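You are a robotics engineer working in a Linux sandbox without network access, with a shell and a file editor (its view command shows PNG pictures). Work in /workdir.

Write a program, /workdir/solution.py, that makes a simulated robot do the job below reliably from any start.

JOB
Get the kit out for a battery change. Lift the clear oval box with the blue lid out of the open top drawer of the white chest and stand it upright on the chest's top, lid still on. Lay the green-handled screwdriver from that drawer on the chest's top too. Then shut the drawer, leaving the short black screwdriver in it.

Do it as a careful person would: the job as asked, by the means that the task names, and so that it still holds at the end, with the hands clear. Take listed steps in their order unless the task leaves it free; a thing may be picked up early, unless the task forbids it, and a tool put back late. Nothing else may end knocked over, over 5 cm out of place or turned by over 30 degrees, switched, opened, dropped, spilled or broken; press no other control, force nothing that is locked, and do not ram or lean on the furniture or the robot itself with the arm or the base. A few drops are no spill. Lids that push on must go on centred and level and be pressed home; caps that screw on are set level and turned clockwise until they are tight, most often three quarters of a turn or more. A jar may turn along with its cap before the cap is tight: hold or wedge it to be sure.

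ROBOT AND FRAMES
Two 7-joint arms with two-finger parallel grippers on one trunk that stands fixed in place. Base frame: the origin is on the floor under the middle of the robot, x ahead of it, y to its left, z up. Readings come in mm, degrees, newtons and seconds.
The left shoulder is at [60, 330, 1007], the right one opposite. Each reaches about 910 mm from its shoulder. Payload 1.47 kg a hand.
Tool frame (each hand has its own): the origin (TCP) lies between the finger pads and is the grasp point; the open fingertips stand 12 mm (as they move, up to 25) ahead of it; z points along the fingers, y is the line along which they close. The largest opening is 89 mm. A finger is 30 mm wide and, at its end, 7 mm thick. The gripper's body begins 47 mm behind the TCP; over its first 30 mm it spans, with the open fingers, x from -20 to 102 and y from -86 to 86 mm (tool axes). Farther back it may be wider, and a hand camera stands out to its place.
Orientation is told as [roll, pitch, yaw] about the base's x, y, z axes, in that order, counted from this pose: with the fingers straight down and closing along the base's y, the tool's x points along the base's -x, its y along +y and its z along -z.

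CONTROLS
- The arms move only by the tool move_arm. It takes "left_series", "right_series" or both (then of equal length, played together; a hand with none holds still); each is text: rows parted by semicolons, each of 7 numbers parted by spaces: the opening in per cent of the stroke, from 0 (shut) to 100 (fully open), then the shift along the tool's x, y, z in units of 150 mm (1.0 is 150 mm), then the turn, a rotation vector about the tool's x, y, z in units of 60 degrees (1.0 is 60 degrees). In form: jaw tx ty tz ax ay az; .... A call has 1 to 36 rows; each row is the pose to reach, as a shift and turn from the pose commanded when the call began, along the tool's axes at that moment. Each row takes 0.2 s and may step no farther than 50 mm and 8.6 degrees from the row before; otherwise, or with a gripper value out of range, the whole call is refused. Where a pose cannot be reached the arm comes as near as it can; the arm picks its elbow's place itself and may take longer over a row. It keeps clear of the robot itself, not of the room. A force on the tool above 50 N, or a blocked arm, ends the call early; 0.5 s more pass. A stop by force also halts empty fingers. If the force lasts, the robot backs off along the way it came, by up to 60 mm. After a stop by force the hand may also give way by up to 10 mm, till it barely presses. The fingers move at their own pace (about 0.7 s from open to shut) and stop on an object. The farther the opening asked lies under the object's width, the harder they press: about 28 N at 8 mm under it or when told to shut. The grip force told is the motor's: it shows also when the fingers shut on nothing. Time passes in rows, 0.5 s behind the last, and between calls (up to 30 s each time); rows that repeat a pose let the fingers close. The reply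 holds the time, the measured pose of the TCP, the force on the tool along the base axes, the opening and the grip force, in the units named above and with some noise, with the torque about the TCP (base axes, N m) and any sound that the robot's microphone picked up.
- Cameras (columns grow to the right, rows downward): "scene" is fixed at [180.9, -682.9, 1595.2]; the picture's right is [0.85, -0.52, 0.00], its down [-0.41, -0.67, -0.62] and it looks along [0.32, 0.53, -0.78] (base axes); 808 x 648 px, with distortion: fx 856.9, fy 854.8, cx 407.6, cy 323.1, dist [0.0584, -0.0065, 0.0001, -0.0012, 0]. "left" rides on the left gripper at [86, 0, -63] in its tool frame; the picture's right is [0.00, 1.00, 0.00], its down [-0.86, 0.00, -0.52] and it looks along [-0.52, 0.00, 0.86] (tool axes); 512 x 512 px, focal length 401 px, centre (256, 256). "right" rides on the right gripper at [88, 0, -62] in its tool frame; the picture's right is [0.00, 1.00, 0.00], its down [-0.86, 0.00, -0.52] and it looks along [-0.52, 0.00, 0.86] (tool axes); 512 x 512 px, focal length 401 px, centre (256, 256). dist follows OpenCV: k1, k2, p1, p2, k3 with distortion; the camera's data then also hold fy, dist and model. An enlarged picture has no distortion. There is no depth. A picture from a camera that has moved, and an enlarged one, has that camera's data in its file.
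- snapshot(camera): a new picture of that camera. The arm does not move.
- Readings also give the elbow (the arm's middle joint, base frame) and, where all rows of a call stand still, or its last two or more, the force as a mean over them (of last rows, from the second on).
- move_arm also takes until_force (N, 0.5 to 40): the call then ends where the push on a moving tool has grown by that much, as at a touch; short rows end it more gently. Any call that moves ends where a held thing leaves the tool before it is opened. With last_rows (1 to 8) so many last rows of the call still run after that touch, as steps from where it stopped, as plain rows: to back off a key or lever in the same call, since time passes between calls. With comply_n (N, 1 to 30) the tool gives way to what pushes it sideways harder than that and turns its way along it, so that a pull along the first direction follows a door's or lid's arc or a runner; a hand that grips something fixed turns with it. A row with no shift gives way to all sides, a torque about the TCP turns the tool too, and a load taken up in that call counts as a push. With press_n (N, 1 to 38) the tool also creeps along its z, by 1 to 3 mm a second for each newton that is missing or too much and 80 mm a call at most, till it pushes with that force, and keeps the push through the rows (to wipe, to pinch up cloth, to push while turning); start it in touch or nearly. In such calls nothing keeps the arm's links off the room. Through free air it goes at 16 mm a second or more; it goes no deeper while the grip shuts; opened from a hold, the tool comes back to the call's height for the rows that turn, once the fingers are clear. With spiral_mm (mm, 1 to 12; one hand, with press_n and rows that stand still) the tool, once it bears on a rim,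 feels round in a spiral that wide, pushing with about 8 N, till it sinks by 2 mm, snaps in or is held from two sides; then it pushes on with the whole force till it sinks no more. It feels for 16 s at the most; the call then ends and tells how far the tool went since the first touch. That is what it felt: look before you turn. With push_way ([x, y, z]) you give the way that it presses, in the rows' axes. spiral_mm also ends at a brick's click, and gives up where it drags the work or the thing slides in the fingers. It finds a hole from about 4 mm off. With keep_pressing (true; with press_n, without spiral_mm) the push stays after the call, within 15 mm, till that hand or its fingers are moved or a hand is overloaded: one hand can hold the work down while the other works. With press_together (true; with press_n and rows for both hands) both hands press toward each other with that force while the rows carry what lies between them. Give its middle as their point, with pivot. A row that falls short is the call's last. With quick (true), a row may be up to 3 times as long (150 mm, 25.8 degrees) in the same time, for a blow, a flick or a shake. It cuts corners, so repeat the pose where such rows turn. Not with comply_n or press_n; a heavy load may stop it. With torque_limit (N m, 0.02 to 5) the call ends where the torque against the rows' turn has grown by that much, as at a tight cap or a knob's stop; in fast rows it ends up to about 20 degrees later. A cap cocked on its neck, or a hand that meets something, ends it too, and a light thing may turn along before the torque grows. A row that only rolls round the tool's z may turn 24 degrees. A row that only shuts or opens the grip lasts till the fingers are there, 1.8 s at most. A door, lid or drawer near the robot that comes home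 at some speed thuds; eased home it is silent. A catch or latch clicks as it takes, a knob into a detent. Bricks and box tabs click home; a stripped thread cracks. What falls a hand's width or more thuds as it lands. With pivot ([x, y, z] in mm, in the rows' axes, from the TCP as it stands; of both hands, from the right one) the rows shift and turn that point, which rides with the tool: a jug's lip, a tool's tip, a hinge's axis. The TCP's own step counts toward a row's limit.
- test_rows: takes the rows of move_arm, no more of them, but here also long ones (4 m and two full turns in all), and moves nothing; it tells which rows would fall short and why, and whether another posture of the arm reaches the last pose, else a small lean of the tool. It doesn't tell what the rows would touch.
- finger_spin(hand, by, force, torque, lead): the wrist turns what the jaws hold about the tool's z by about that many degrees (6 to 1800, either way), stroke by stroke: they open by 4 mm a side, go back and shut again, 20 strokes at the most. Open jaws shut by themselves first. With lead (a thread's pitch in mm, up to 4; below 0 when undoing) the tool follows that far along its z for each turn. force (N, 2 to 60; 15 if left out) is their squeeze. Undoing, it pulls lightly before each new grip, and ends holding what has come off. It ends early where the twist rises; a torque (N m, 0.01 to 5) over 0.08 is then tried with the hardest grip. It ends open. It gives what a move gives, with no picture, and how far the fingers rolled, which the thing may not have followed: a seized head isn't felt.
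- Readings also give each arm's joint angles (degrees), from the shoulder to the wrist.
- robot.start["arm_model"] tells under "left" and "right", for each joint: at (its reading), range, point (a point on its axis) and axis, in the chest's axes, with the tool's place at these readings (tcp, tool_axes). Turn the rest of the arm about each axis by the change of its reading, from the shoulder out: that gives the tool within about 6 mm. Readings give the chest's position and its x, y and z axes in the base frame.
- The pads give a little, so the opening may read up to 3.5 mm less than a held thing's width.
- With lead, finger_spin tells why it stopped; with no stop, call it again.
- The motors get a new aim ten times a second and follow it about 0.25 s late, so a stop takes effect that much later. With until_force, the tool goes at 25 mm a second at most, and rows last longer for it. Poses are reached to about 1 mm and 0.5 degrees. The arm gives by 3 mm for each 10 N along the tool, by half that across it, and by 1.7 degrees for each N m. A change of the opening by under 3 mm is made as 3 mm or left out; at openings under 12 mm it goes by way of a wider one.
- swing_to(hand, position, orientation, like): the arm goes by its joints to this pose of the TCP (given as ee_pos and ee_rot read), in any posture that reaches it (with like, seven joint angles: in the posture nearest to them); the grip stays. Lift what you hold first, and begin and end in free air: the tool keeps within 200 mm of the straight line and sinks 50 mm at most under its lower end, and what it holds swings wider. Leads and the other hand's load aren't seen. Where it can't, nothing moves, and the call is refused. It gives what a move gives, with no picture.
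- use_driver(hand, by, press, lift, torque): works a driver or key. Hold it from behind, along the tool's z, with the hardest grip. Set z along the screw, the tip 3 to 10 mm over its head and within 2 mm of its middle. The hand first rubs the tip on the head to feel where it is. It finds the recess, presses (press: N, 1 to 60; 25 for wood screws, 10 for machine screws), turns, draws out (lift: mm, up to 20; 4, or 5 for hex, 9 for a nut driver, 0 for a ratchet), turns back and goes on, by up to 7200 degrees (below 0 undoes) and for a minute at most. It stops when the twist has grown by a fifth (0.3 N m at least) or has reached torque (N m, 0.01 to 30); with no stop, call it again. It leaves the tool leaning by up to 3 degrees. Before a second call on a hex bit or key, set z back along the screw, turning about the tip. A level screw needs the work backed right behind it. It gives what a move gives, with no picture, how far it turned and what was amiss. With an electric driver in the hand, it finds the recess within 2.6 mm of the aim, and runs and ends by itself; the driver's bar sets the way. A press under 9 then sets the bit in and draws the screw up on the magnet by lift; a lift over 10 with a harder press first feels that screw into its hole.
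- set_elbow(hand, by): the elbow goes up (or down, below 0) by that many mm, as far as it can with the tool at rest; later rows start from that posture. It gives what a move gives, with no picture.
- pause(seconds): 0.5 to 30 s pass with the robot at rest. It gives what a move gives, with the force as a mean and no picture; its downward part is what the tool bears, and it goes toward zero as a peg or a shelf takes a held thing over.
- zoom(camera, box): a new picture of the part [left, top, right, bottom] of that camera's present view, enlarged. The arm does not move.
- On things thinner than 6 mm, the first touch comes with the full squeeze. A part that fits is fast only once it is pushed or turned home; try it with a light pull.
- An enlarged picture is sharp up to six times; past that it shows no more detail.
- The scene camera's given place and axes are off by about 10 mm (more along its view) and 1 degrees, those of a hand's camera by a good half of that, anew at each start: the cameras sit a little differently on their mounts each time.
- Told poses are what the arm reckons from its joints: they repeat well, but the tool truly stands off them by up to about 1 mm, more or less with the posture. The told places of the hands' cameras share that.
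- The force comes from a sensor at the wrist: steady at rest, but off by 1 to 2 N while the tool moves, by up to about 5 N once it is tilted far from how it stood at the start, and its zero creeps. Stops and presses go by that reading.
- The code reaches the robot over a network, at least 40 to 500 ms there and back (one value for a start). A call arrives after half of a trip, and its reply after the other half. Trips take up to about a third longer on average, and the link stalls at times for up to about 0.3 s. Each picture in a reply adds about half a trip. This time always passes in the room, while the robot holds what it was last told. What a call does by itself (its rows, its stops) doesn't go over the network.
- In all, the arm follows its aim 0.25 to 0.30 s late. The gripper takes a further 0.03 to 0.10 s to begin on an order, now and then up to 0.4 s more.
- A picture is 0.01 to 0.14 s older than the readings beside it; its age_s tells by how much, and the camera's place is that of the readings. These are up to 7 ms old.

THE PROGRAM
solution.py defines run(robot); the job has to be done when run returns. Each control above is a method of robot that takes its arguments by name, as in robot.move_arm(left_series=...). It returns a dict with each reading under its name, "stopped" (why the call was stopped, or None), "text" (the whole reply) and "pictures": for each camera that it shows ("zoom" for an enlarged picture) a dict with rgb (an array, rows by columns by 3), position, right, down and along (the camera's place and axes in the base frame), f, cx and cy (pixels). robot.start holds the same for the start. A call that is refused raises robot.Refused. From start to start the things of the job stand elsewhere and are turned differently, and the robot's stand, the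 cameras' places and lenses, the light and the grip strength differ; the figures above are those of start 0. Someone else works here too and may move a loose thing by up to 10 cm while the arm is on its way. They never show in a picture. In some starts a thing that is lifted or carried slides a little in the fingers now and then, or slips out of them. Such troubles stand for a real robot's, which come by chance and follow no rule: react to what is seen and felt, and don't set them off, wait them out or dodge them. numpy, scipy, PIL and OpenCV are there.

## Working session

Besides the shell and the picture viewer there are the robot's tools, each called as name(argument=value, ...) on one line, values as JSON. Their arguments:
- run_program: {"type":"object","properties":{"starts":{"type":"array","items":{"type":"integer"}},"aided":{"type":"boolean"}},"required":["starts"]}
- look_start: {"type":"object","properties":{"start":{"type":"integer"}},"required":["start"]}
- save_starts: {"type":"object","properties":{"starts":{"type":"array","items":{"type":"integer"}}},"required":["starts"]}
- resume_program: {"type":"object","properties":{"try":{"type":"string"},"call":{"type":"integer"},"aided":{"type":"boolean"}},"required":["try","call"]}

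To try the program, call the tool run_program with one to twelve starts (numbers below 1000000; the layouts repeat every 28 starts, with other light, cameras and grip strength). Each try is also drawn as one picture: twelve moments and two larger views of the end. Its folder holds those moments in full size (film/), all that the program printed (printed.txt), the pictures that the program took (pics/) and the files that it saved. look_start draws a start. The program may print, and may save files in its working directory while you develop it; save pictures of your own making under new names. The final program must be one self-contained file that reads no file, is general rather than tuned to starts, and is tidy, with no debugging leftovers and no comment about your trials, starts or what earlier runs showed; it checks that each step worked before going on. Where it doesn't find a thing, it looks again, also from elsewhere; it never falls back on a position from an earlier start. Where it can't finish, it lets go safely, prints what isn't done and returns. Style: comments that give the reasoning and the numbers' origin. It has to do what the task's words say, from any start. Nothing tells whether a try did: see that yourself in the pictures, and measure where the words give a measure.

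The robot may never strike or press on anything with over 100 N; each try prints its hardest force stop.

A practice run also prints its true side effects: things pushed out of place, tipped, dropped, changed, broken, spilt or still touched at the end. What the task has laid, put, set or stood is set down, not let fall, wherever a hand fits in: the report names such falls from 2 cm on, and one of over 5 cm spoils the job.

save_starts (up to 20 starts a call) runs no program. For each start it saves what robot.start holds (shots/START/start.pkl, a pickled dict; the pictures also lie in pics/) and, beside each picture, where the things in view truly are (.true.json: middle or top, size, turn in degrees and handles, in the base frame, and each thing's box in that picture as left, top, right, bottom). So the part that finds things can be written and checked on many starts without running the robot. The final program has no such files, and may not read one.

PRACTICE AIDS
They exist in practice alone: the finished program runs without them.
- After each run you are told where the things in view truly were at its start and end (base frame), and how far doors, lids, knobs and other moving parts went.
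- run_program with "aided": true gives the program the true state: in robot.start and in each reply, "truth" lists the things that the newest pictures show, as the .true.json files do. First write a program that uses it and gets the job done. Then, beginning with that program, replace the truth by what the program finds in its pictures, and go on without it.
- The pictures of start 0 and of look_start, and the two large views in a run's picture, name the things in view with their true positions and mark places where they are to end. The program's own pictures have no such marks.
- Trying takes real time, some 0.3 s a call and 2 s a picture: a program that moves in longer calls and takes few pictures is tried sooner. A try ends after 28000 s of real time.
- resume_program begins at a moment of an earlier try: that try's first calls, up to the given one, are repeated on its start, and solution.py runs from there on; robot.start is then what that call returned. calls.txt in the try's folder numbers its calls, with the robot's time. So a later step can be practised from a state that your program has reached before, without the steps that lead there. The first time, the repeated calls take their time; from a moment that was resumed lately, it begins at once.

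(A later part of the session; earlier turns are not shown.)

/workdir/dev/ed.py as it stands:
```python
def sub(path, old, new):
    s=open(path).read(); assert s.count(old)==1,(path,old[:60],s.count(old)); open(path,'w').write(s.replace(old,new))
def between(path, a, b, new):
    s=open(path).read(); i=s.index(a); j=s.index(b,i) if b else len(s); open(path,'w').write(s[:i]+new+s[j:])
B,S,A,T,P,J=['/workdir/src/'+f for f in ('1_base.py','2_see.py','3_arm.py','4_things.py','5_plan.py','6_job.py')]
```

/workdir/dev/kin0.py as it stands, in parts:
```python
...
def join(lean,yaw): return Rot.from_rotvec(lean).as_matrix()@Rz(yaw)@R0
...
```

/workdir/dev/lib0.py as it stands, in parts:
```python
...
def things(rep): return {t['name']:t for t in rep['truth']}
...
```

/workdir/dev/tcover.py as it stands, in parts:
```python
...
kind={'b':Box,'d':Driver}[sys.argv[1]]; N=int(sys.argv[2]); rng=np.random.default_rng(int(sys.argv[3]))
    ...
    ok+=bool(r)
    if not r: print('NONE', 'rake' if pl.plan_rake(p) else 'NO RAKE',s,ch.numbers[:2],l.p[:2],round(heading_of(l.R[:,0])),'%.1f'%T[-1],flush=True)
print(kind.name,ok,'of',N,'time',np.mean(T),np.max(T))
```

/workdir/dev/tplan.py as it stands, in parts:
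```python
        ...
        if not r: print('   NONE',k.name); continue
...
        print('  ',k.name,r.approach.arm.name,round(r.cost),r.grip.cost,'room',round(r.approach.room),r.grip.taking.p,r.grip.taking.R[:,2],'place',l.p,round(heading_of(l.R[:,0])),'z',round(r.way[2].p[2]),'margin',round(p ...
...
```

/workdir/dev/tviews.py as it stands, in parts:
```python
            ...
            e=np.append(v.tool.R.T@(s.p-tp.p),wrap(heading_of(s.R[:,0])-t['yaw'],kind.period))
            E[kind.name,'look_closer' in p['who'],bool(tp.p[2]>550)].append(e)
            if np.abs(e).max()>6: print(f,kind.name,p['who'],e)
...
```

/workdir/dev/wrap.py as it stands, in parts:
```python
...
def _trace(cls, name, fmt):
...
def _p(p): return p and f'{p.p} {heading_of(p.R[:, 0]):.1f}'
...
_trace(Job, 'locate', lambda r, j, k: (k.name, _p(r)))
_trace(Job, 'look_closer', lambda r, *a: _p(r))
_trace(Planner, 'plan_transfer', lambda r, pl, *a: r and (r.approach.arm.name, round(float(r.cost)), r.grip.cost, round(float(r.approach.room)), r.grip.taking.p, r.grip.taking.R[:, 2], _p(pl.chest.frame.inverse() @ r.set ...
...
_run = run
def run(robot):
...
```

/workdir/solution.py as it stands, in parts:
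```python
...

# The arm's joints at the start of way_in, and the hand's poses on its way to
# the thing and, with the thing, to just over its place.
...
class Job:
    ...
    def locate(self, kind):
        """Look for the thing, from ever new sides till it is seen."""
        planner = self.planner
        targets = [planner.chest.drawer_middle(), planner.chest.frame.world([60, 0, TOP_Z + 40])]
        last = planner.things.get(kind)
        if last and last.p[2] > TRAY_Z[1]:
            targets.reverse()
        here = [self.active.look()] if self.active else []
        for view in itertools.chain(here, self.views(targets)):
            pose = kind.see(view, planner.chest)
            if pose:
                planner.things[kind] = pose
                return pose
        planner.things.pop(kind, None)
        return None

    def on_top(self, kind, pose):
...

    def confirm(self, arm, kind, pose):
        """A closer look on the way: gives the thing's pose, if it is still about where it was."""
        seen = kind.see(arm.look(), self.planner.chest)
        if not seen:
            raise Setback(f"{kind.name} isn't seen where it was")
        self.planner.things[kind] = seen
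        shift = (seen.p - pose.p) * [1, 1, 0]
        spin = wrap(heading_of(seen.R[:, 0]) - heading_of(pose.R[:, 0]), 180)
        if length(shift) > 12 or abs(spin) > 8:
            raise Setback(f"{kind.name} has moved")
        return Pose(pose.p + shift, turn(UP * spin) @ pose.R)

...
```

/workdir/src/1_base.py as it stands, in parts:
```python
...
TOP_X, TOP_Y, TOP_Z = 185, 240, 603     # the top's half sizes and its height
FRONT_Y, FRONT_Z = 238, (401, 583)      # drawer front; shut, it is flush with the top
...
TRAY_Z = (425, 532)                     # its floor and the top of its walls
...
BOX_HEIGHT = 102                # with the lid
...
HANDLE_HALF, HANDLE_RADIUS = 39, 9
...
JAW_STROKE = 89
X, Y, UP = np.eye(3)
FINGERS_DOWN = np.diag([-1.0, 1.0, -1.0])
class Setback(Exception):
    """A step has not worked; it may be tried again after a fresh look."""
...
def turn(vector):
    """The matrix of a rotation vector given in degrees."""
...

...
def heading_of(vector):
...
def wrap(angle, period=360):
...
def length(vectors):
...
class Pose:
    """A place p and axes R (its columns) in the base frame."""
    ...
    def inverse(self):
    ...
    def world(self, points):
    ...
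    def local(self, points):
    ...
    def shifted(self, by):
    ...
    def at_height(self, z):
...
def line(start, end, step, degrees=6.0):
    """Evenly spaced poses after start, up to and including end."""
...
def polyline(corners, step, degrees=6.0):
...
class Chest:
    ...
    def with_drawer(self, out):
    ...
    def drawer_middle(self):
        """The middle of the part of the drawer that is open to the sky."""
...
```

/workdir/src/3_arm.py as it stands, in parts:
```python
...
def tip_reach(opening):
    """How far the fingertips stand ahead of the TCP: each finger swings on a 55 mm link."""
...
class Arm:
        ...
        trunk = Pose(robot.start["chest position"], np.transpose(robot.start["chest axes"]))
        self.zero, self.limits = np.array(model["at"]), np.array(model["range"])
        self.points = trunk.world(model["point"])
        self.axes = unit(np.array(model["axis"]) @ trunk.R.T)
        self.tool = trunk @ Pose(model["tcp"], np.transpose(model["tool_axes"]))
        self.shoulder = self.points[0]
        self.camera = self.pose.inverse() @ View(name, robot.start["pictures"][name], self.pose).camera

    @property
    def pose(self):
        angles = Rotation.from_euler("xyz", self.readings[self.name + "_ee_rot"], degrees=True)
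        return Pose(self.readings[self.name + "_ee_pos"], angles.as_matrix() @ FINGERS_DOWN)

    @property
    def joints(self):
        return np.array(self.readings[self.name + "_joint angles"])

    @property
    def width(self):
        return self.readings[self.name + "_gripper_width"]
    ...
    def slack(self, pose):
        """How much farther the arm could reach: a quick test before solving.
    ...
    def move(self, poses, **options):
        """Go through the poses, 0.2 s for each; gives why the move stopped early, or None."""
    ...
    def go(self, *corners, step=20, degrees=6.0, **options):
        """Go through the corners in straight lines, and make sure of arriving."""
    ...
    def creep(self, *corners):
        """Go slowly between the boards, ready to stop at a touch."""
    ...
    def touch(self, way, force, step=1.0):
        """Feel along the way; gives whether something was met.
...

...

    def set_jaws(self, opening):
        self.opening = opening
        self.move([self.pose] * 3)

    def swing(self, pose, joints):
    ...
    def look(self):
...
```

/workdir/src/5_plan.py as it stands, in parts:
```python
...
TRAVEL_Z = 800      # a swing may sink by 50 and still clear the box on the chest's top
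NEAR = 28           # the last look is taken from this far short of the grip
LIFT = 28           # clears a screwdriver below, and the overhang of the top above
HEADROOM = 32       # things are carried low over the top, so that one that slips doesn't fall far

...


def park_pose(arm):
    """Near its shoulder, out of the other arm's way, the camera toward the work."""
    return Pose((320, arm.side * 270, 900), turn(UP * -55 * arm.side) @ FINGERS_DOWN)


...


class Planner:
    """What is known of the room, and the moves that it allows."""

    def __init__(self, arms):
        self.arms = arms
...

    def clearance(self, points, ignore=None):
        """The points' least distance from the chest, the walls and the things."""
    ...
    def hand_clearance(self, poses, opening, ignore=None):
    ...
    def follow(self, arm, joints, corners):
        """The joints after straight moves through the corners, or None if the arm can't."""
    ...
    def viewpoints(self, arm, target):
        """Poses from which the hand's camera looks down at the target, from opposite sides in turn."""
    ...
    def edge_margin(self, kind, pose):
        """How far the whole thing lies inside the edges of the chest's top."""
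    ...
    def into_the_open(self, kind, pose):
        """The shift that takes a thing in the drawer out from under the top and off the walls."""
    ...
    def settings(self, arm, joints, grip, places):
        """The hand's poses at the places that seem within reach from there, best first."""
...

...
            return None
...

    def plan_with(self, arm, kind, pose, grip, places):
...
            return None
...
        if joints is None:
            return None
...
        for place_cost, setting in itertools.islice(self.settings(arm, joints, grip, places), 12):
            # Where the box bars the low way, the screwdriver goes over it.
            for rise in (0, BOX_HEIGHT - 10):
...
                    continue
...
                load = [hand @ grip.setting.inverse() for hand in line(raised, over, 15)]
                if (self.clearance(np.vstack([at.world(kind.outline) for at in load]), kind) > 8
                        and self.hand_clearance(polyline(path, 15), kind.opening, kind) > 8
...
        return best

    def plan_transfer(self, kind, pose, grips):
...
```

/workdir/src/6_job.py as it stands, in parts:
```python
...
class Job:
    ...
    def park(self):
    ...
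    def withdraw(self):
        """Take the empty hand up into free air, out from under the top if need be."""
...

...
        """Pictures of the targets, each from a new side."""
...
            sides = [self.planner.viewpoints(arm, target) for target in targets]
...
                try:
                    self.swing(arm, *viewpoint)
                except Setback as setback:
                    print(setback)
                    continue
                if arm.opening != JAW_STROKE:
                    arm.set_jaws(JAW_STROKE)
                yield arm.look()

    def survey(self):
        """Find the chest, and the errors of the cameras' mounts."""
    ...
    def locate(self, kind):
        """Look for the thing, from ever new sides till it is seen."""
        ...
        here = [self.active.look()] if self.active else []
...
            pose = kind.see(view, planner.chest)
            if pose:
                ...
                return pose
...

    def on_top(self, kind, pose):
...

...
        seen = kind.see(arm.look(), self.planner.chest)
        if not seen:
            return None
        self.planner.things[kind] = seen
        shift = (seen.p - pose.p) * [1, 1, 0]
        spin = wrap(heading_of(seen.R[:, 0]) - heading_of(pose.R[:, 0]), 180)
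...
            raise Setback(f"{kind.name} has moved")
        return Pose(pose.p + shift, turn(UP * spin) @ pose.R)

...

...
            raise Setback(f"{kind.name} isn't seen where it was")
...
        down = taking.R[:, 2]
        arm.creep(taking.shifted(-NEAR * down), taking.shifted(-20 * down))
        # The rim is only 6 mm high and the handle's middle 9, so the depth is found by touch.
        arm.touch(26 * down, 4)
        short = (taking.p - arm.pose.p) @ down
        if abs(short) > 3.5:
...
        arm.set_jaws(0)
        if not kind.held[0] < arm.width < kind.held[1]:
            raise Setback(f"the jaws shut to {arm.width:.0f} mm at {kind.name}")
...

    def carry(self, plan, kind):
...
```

```bash
cd /workdir && cp -r src src_bak1 && python3 - <<'E'
import sys; sys.path.insert(0,'/workdir/dev')
from ed import *
between(P,'    def plan_with(self',None,'''    def approach(self, arm, kind, opening, working, aside):
        """The way from free air to a working pose, coming down that far aside of it, or None."""
        near = working.shifted(-NEAR * working.R[:, 2])
        way = [near.shifted(aside).at_height(TRAVEL_Z), near.shifted(aside + 10 * UP), near]
        # The fingertips are meant to touch down, so the hand is tested short of that.
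        if arm.slack(working) < 0 or self.hand_clearance([working.shifted(5 * UP)], opening, kind) < 4:
            return None
        room = self.hand_clearance(polyline([*way, working.shifted(15 * UP)], 12), opening, kind)
        entry = self.entry(arm, way[0]) if room >= 4 else None
        joints = None if entry is None else self.follow(arm, entry, [*way, working])
        return None if joints is None else Approach(arm, opening, way, entry, joints, room)

    def plan_with(self, arm, kind, pose, grip, places):
        """The best transfer with that arm and grip, or None."""
        taking, aside = pose @ grip.taking, self.into_the_open(kind, pose)
        approach = self.approach(arm, kind, kind.opening, taking, aside)
        if not approach:
            return None
        lift = [taking.shifted(LIFT * UP), taking.shifted(LIFT * UP + aside)]
        clear = lift[-1].at_height(TOP_Z + kind.rest + HEADROOM + grip.taking.p[2])
        room = min(approach.room, self.hand_clearance(polyline([*lift, clear], 12), kind.opening, kind))
        joints = self.follow(arm, approach.joints, [taking, *lift, clear]) if room >= 4 else None
        if joints is None:
            return None
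        best, hold_cost = None, grip.cost + 4 * max(14 - room, 0)
        for place_cost, setting in itertools.islice(self.settings(arm, joints, grip, places), 12):
            # Where the box bars the low way, the screwdriver goes over it.
            for rise in (0, BOX_HEIGHT - 10):
                cost = hold_cost + place_cost + rise / 2
                if best and best.cost <= cost:
                    continue
                raised, over = clear.shifted(rise * UP), setting.shifted((HEADROOM + rise) * UP)
                path = [raised, over, setting.shifted(15 * UP), setting.at_height(TRAVEL_Z)]
                load = [hand @ grip.setting.inverse() for hand in line(raised, over, 15)]
                if (self.clearance(np.vstack([at.world(kind.outline) for at in load]), kind) > 8
                        and self.hand_clearance(polyline(path, 15), kind.opening, kind) > 8
                        and self.follow(arm, joints, [clear, *path]) is not None):
                    best = Transfer(cost, grip, approach, [*lift, raised, over], setting)
        return best

    def plan_transfer(self, kind, pose, grips):
        """The best way to bring the thing onto the top, or None."""
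        places, best = list(self.places(kind, pose)), None
        for grip in sorted(grips, key=lambda grip: grip.cost):
            # A worse hold is worth no more than half of what it might gain otherwise.
            if best and grip.cost > (best.cost + best.grip.cost) / 2:
                break
            for arm in self.arms:
                plan = self.plan_with(arm, kind, pose, grip, places)
                if plan and (not best or plan.cost < best.cost):
                    best = plan
        return best

    def plan_rake(self, pose):
        """An approach, the pose that hooks the screwdriver's handle and the pull; or None."""
        across = pose.R[:, 1] * np.sign((self.chest.drawer_middle() - pose.p) @ pose.R[:, 1])
        aside, pull = self.into_the_open(Driver, pose), 45 * across
        for beyond, lean, along, quarter, arm in itertools.product(
                (14, 7, 0, -5), (15, 28, 40), (0, -25, 30), (0, 90, 180, 270), self.arms):
            # The fingertips' edge goes behind the handle or, for want of room, onto it.
            height = np.sqrt(max(HANDLE_RADIUS ** 2 - beyond ** 2, 0))
            hook = edge_on(pose.world((along, 0, height)) - beyond * across, across, lean, quarter)
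            approach = self.approach(arm, Driver, 0, hook, aside)
            path = [hook, hook.shifted(pull), hook.shifted(pull + LIFT * UP), approach.way[1]]
            if (approach and self.hand_clearance(polyline(path, 12), 0, Driver) > 4
                    and self.follow(arm, approach.joints, path) is not None):
                return approach, hook, pull
        return None

    def plan_push(self):
        """An approach to the drawer's front, and the hand's pose when that is home; or None."""
        chest = self.chest
        outward = chest.frame.R[:, 0]
        afterwards = copy.copy(self)
        afterwards.chest = chest.with_drawer(0)
        for y, lean, half, arm in itertools.product((0, 100, -100), (20, 30), (180, 0), self.arms):
            # The fingertips meet the front between its handle and its upper edge.
            home = edge_on(chest.frame.world((TOP_X, y, FRONT_Z[1] - 40)), outward, lean, half, -outward)
            before, away = home.shifted(outward * (chest.out + 15)), home.shifted(outward * 60)
            approach = self.approach(arm, None, 0, before, np.zeros(3))
            path = [before, home.shifted(-12 * outward), away, away.at_height(TRAVEL_Z)]
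            if (approach and afterwards.hand_clearance([home.shifted(10 * outward)], 0) > 8
                    and self.follow(arm, approach.joints, path) is not None):
                return approach, home
        return None


''')
between(P,"# The arm's joints at the start","class Planner",'''# way: the hand's poses from free air to NEAR short of its work. entry and joints: the
# arm's joints in free air and at the work. room: the hand's least clearance.
Approach = namedtuple("Approach", "arm opening way entry joints room")
# way: the hand's poses from just off the drawer's floor to over the setting on the top.
Transfer = namedtuple("Transfer", "cost grip approach way setting")


def park_pose(arm):
    """Near its shoulder, out of the other arm's way, the camera toward the work."""
    return Pose((320, arm.side * 270, 900), turn(UP * -55 * arm.side) @ FINGERS_DOWN)


def edge_on(point, toward, lean, spin, leading=-UP):
    """The shut hand, leaning toward a side, with its fingertips' leading edge on a point."""
    R = turn(UP * heading_of(toward)) @ turn(Y * lean) @ turn(UP * spin) @ FINGERS_DOWN
    edges = (np.array([16 * X, -16 * X, 7 * Y, -7 * Y]) + tip_reach(0) * UP) @ R.T
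    return Pose(point - edges[np.argmax(edges @ leading)], R)


''')
between(J,'    def views(self','    def survey','''    def views(self, targets, arms):
        """Pictures of the targets, each from a new side."""
        for arm in arms:
            sides = [self.planner.viewpoints(arm, target) for target in targets]
            for viewpoint in filter(None, itertools.chain(*itertools.zip_longest(*sides))):
                try:
                    self.swing(arm, *viewpoint)
                except Setback as setback:
                    print(setback)
                    continue
                if arm.opening != JAW_STROKE:
                    arm.set_jaws(JAW_STROKE)
                yield arm.look()

''')
sub(J,"        for view in itertools.chain(here, self.views(targets)):","        arms = sorted(self.arms, key=lambda arm: arm is not self.active)\n        for view in itertools.chain(here, self.views(targets, arms)):")
between(J,'    def confirm(',None,'''    def look_closer(self, arm, kind, pose):
        """The thing's pose by a look from close by, or None if that doesn't make it out."""
        seen = kind.see(arm.look(), self.planner.chest)
        if not seen:
            return None
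        self.planner.things[kind] = seen
        shift = (seen.p - pose.p) * [1, 1, 0]
        spin = wrap(heading_of(seen.R[:, 0]) - heading_of(pose.R[:, 0]), 180)
        if length(shift) > 12 or abs(spin) > 8:     # twice what two looks differ by at most
            raise Setback(f"{kind.name} has moved")
        return Pose(pose.p + shift, turn(UP * spin) @ pose.R)

    def come_near(self, approach):
        arm, (entry, beside, near) = approach.arm, approach.way
        self.swing(arm, entry, approach.entry)
        arm.opening = approach.opening
        arm.go(beside.at_height(max(beside.p[2], TOP_Z) + 45), step=15)
        arm.creep(beside, near)

    def take(self, plan, kind, pose, seen_twice):
        arm = plan.approach.arm
        self.come_near(plan.approach)
        closer = self.look_closer(arm, kind, pose)
        if not closer and not seen_twice:
            raise Setback(f"{kind.name} isn't seen where it was")
        pose = closer or pose
        taking = pose @ plan.grip.taking
        down = taking.R[:, 2]
        arm.creep(taking.shifted(-NEAR * down), taking.shifted(-20 * down))
        # The rim is only 6 mm high and the handle's middle 9, so the depth is found by touch.
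        arm.touch(26 * down, 4)
        short = (taking.p - arm.pose.p) @ down
        if abs(short) > 3.5:
            raise Setback(f"the fingers ended {short:.0f} mm short of their depth at {kind.name}")
        arm.set_jaws(0)
        if not kind.held[0] < arm.width < kind.held[1]:
            raise Setback(f"the jaws shut to {arm.width:.0f} mm at {kind.name}")
        self.look_closer(arm, kind, pose)

    def carry(self, plan, kind):
        arm = plan.approach.arm
        arm.go(*plan.way[:2], step=7)
        arm.go(*plan.way[2:], step=15, degrees=5)
        if not arm.holds:
            raise Setback(f"{kind.name} has slipped out")

    def set_down(self, plan, kind):
        """Lower it by touch, as it may have slid in the fingers."""
        arm, level = plan.approach.arm, plan.setting.p[2]
        met = arm.lower(level + 15, 4, step=4) or arm.lower(level - 10, 4)
        if arm.holds and arm.pose.p[2] > level + 6:
            met = arm.lower(level - 10, 9)      # it hangs askew: a firmer push levels it
        if not arm.holds:
            raise Setback(f"{kind.name} has slipped out")
        if not met or arm.pose.p[2] > level + 20:
            raise Setback(f"{kind.name} didn't come to rest on the top")
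        self.planner.things[kind] = arm.pose @ plan.grip.setting.inverse()

    def put_back(self, plan):
        """Retrace the way with what is still held, and set it down where it came from."""
        arm, lifted = plan.approach.arm, plan.way[0]
        if arm.pose.p[2] > lifted.p[2] - LIFT / 2:
            way = polyline(plan.way, 8, 3)
            arm.go(*way[np.argmin([length(pose.p - arm.pose.p) for pose in way])::-1], step=9)
        arm.lower(lifted.p[2] - LIFT - 10, 4)

    def transfer(self, plan, kind, pose, seen_twice):
        arm = plan.approach.arm
        try:
            self.take(plan, kind, pose, seen_twice)
            self.carry(plan, kind)
            self.set_down(plan, kind)
        except Setback:
            if arm.holds:
                self.put_back(plan)
            raise
        finally:
            if arm.opening == 0:
                arm.set_jaws(kind.opening)

    def rake(self, approach, hook, pull):
        """Draw the screwdriver away from a board that leaves no room for the jaws."""
        arm = approach.arm
        self.come_near(approach)
        arm.creep(hook.shifted(15 * UP))
        arm.lower(hook.p[2] - 6, 3)
        # A millimetre deeper gives about 3 N, for a hold on the handle's back.
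        arm.move(line(arm.pose.shifted(-UP), arm.pose.shifted(pull - UP), 2), until_force=12)
        arm.creep(arm.pose.shifted(LIFT * UP), approach.way[1])

    def bring_out(self, kind):
        """Work at the thing till it is seen resting on the top."""
        grips, plan, pose = list(kind.grips()), None, None
        for tries in itertools.count():
            before, pose = pose, self.locate(kind)
            if self.on_top(kind, pose):
                return
            if tries == 10:
                raise Setback(f"{kind.name} was tried {tries} times")
            unmoved = bool(before) and length(pose.p - before.p) < 7
            if plan and unmoved:
                # Nothing has changed, so the same hold would fail in the same way.
                grips = [grip._replace(cost=grip.cost + 50)
                         if length(grip.taking.p - plan.grip.taking.p) < 9 else grip for grip in grips]
            plan = self.planner.plan_transfer(kind, pose, grips)
            in_drawer = pose.p[2] < TRAY_Z[1]
            rake = self.planner.plan_rake(pose) if not plan and in_drawer and kind is Driver else None
            if not (plan or rake):
                raise Setback(f"no hand gets at {kind.name}")
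            try:
                if plan:
                    self.transfer(plan, kind, pose, unmoved)
                else:
                    self.rake(*rake)
            except Setback as setback:
                print(f"{setback}; looking again")
            self.withdraw()

    def shut_drawer(self):
        planner = self.planner
        plan = planner.plan_push()
        if not plan:
            raise Setback("no hand gets at the drawer's front")
        approach, home = plan
        arm, outward = approach.arm, planner.chest.frame.R[:, 0]
        self.come_near(approach)
        arm.creep(home.shifted(outward * (planner.chest.out + 15)))
        # A drawer may take 35 N; more than that is a jam, and isn't forced.
        jammed = arm.touch(home.p + 35 * outward - arm.pose.p, 40, step=4)
        shut = False
        for force in () if jammed else (12, 25, 38):
            # Its catch draws it in from 12 mm on. It is shut if the front
            # then stands firm, flush with the top within the fit's 5 mm.
            firm = arm.touch(home.p - 12 * outward - arm.pose.p, force, step=0.8)
            shut = firm and (arm.pose.p - home.p) @ outward < 5
            if shut:
                break
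        planner.chest = planner.chest.with_drawer(max((arm.pose.p - home.p) @ outward, 0))
        arm.go(arm.pose.shifted(40 * outward), step=10)
        self.withdraw()
        if not shut:
            raise Setback("the drawer didn't come home")


def run(robot):
    job = Job(robot)
    steps = [("find the chest", job.survey),
             ("stand the box on the chest's top", lambda: job.bring_out(Box)),
             ("lay the green screwdriver on the top", lambda: job.bring_out(Driver)),
             ("see that the box still stands there", lambda: job.bring_out(Box)),
             ("shut the drawer", job.shut_drawer),
             ("see the box on the top at the end", lambda: job.bring_out(Box)),
             ("see the screwdriver on the top at the end", lambda: job.bring_out(Driver))]
    try:
        while steps:
            steps[0][1]()
            steps.pop(0)
        print("The box and the green screwdriver are on the chest's top, and the drawer is shut.")
    except Setback as setback:
        print(f"Given up, as {setback}. Not done: {'; '.join(name for name, _ in steps)}.")
    try:
        job.withdraw()
        job.park()
    except Setback as setback:
        print(f"The hands may not be clear, as {setback}.")
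''')
sub(J,'''        planner.things.pop(kind, None)
        return None
''','''        raise Setback(f"{kind.name} isn't seen from any side")
''')
sub(A,'''    @property
    def force(self):
        return np.array(self.readings[self.name + "_wrist_force"])
''','''    @property
    def holds(self):
        return self.opening == 0 and self.width > 2
''')
sub(A,'''    def set_jaws(''','''    def lower(self, z, force, step=1.5):
        return self.touch(UP * (z - self.pose.p[2]), force, step)

    def set_jaws(''')
W='/workdir/dev/wrap.py'
sub(W,"_trace(Job, 'confirm'","_trace(Job, 'look_closer'")
between(W,"_trace(Planner, 'plan_transfer'","_run = run","""_trace(Planner, 'plan_transfer', lambda r, pl, *a: r and (r.approach.arm.name, round(float(r.cost)), r.grip.cost, round(float(r.approach.room)), r.grip.taking.p, r.grip.taking.R[:, 2], _p(pl.chest.frame.inverse() @ r.setting @ r.grip.setting.inverse())))
_trace(Planner, 'plan_rake', lambda r, pl, p: r and (r[0].arm.name, round(float(r[0].room)), p.local(r[1].p), (p.R.T @ r[1].R).round(2).tolist()))
""")
TP='/workdir/dev/tplan.py'
between(TP,"        e=r.way_out",None,"""        e=r.setting@r.grip.setting.inverse(); pl.things[k]=e; l=pl.chest.frame.inverse()@e
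        print('  ',k.name,r.approach.arm.name,round(r.cost),r.grip.cost,'room',round(r.approach.room),r.grip.taking.p,r.grip.taking.R[:,2],'place',l.p,round(heading_of(l.R[:,0])),'z',round(r.way[2].p[2]),'margin',round(pl.edge_margin(k,e)),'%.1fs'%(time.time()-t))
    r=pl.plan_push(); print('   push',r and (r[0].arm.name,r[0].entry,pl.chest.frame.local(r[1].p)))
""")
TC='/workdir/dev/tcover.py'
sub(TC,"r.way_out[-1].shifted(-15*UP)","r.setting")
sub(TC,"    if not r: print('NONE',","    if not r: print('NONE', 'rake' if pl.plan_rake(p) else 'NO RAKE',")
sub('/workdir/dev/tviews.py',"'confirm' in","'look_closer' in")
E
time python3 dev/tplan.py $(seq 0 15) | grep -v views | cut -c1-170
```

```text
   the oval box left 10 0 room 21 [  0.  -47.8 120.6] [ 0.  0. -1.] place [ 53. -60. 603.] 75 z 756 margin 70 0.3s
   the green screwdriver right 30 0.0 room 15 [10.   0.  15.7] [ 0.  0. -1.] place [-17. 140. 612.] -15 z 660 margin 73 1.8s
   push ('right', array([ 80.2,  31.2,  -5.1, 102.8, -17.2,  57.7, 131.3]), array([208.3, 100. , 560.3]))
   the oval box right 2 0 room 35 [  0.  -47.8 120.6] [ 0.  0. -1.] place [ 53. -60. 603.] 105 z 756 margin 70 0.5s
   the green screwdriver right 13 0.0 room 15 [10.   0.  15.7] [ 0.  0. -1.] place [-37. 120. 612.] 0 z 660 margin 91 0.2s
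   push ('left', array([ 37.4, -14.3,  -8.5, 171.4,  43.1,   4.9, 121.4]), array([208.3,   0. , 560.3]))
   the oval box left 45 0 room 21 [  0.   47.8 120.6] [ 0.  0. -1.] place [ 73.  60. 603.] -90 z 756 margin 61 0.2s
   the green screwdriver right 80 0.0 room 15 [10.   0.  15.7] [ 0.  0. -1.] place [-67. 120. 612.] -105 z 752 margin 75 3.4s
   push ('left', array([ 23.7,  -9.5,  -4. , 165. ,  51.2,  10. , 105. ]), array([208.3,   0. , 560.3]))
   the oval box left 101 0 room 36 [  0.  -47.8 120.6] [ 0.  0. -1.] place [103.  80. 603.] 90 z 756 margin 31 0.2s
   the green screwdriver right 87 0.0 room 15 [10.   0.  15.7] [ 0.  0. -1.] place [-37. 120. 612.] -75 z 752 margin 80 4.8s
   push ('left', array([ 50.4,  -7.6, -11. , 166.8,  31.1,   1. , 143.3]), array([208.3, 100. , 560.3]))
   the oval box right 6 0 room 60 [  0.  -47.8 120.6] [ 0.  0. -1.] place [ 23. -80. 603.] -165 z 756 margin 71 0.3s
   the green screwdriver right 101 50.0 room 4 [10.  -3.4 19.1] [ 0.   0.2 -1. ] place [-37. 120. 612.] 0 z 663 margin 91 1.3s
   push ('left', array([ 37.6, -14.3,  -8.6, 171.3,  43.3,   4.9, 121.3]), array([208.3,   0. , 560.3]))
   the oval box left 16 0 room 35 [  0.  -47.8 120.6] [ 0.  0. -1.] place [ 53. -60. 603.] 105 z 756 margin 70 0.1s
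   the green screwdriver right 39 24.0 room 15 [12.7  0.  20. ] [-0.4  0.  -0.9] place [-37. 140. 612.] 0 z 664 margin 91 1.6s
   push ('left', array([ 16. , -18.9,  -2.6, 173.1,  48.1,  12.8, 102.4]), array([208.3,   0. , 560.3]))
   the oval box left 99 0 room 57 [  0.   47.8 120.6] [ 0.  0. -1.] place [103.  80. 603.] -90 z 756 margin 30 0.6s
   the green screwdriver right 98 24.0 room 14 [12.7  0.  20. ] [-0.4  0.  -0.9] place [-47.  20. 612.] 75 z 756 margin 91 10.8s
   push ('left', array([ 50.6,  -7.6, -11.1, 166.8,  31.3,   0.9, 143.1]), array([208.3, 100. , 560.3]))
   the oval box left 2 0 room 22 [  0.  -47.8 120.6] [ 0.  0. -1.] place [ 53. -60. 603.] 90 z 756 margin 80 0.4s
   the green screwdriver right 77 36.0 room 6 [14.8  0.  20.4] [-0.6  0.  -0.8] place [ 53. 140. 612.] 180 z 664 margin 91 3.4s
   push ('right', array([ 80.2,  31.2,  -5.1, 102.8, -17.2,  57.7, 131.3]), array([208.3, 100. , 560.3]))
   the oval box left 50 0 room 35 [  0.  -47.8 120.6] [ 0.  0. -1.] place [ 73.  60. 603.] 90 z 756 margin 61 0.1s
   the green screwdriver right 82 0.0 room 15 [10.   0.  15.7] [ 0.  0. -1.] place [-77. 120. 612.] -75 z 752 margin 80 9.9s
   push ('left', array([ 23.5,  -9.6,  -4. , 165. ,  51. ,  10.1, 105.1]), array([208.3,   0. , 560.3]))
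   the oval box right 7 0 room 53 [  0.  -47.8 120.6] [ 0.  0. -1.] place [ 23. -60. 603.] 180 z 756 margin 69 0.3s
   the green screwdriver right 5 0.0 room 15 [10.   0.  15.7] [ 0.  0. -1.] place [ 43. 120. 612.] 180 z 660 margin 97 0.2s
   push ('left', array([ 41.1,  -5.1,  -8.8, 162. ,  46. ,   5. , 121.9]), array([208.3,   0. , 560.3]))
   the oval box right 6 0 room 57 [  0.   47.8 120.6] [ 0.  0. -1.] place [ 23. -80. 603.] -15 z 756 margin 71 0.5s
   the green screwdriver right 102 62.0 room 4 [11.2  3.9 21.9] [-0.2 -0.2 -1. ] place [ 43. 120. 612.] -165 z 666 margin 99 0.9s
   push ('right', array([ 80.2,  31.2,  -5.1, 102.8, -17.2,  57.7, 131.3]), array([208.3, 100. , 560.3]))
   the oval box left 12 0 room 41 [  0.  -47.8 120.6] [ 0.  0. -1.] place [ 53. -60. 603.] 105 z 756 margin 70 0.1s
   the green screwdriver right 13 0.0 room 15 [10.   0.  15.7] [ 0.  0. -1.] place [ 33. 120. 612.] -150 z 660 margin 93 0.3s
   push ('left', array([ 16.1, -18.8,  -2.7, 173. ,  48.2,  12.8, 102.3]), array([208.3,   0. , 560.3]))
   the oval box right 6 0 room 32 [  0.  -47.8 120.6] [ 0.  0. -1.] place [ 23. -80. 603.] -150 z 756 margin 75 0.2s
   the green screwdriver right 1 0.0 room 15 [10.   0.  15.7] [ 0.  0. -1.] place [ 43. 120. 612.] 180 z 660 margin 97 0.2s
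   push ('right', array([ 80.2,  31.2,  -5.1, 102.8, -17.2,  57.7, 131.3]), array([208.3, 100. , 560.3]))
   the oval box right 7 0 room 39 [  0.   47.8 120.6] [ 0.  0. -1.] place [ 43. -40. 603.] 60 z 756 margin 70 0.4s
   the green screwdriver right 161 90.0 room 4 [28.7 -4.1 23.4] [-0.4  0.2 -0.9] place [-17. 160. 612.] 0 z 667 margin 71 1.6s
   push ('left', array([ 37.4, -14.3,  -8.5, 171.4,  43.1,   4.9, 121.4]), array([208.3,   0. , 560.3]))
   the oval box right 6 0 room 66 [  0.  -47.8 120.6] [ 0.  0. -1.] place [ 23. -80. 603.] -165 z 756 margin 71 0.2s
   the green screwdriver right 1 0.0 room 15 [10.   0.  15.7] [ 0.  0. -1.] place [ 43. 120. 612.] -165 z 660 margin 99 0.3s
   push ('right', array([ 80.2,  31.2,  -5.1, 102.8, -17.2,  57.7, 131.3]), array([208.3, 100. , 560.3]))
   the oval box left 95 0 room 70 [  0.  -47.8 120.6] [ 0.  0. -1.] place [103.  80. 603.] 90 z 756 margin 31 0.5s
   the green screwdriver right 83 0.0 room 14 [10.   0.  15.7] [ 0.  0. -1.] place [-27. 120. 612.] -120 z 752 margin 82 3.9s
   push ('left', array([ 50.5,  -7.5, -11.1, 166.7,  31.4,   0.9, 143. ]), array([208.3, 100. , 560.3]))
real	0m56.318s
user	0m55.237s
sys	0m0.245s
```

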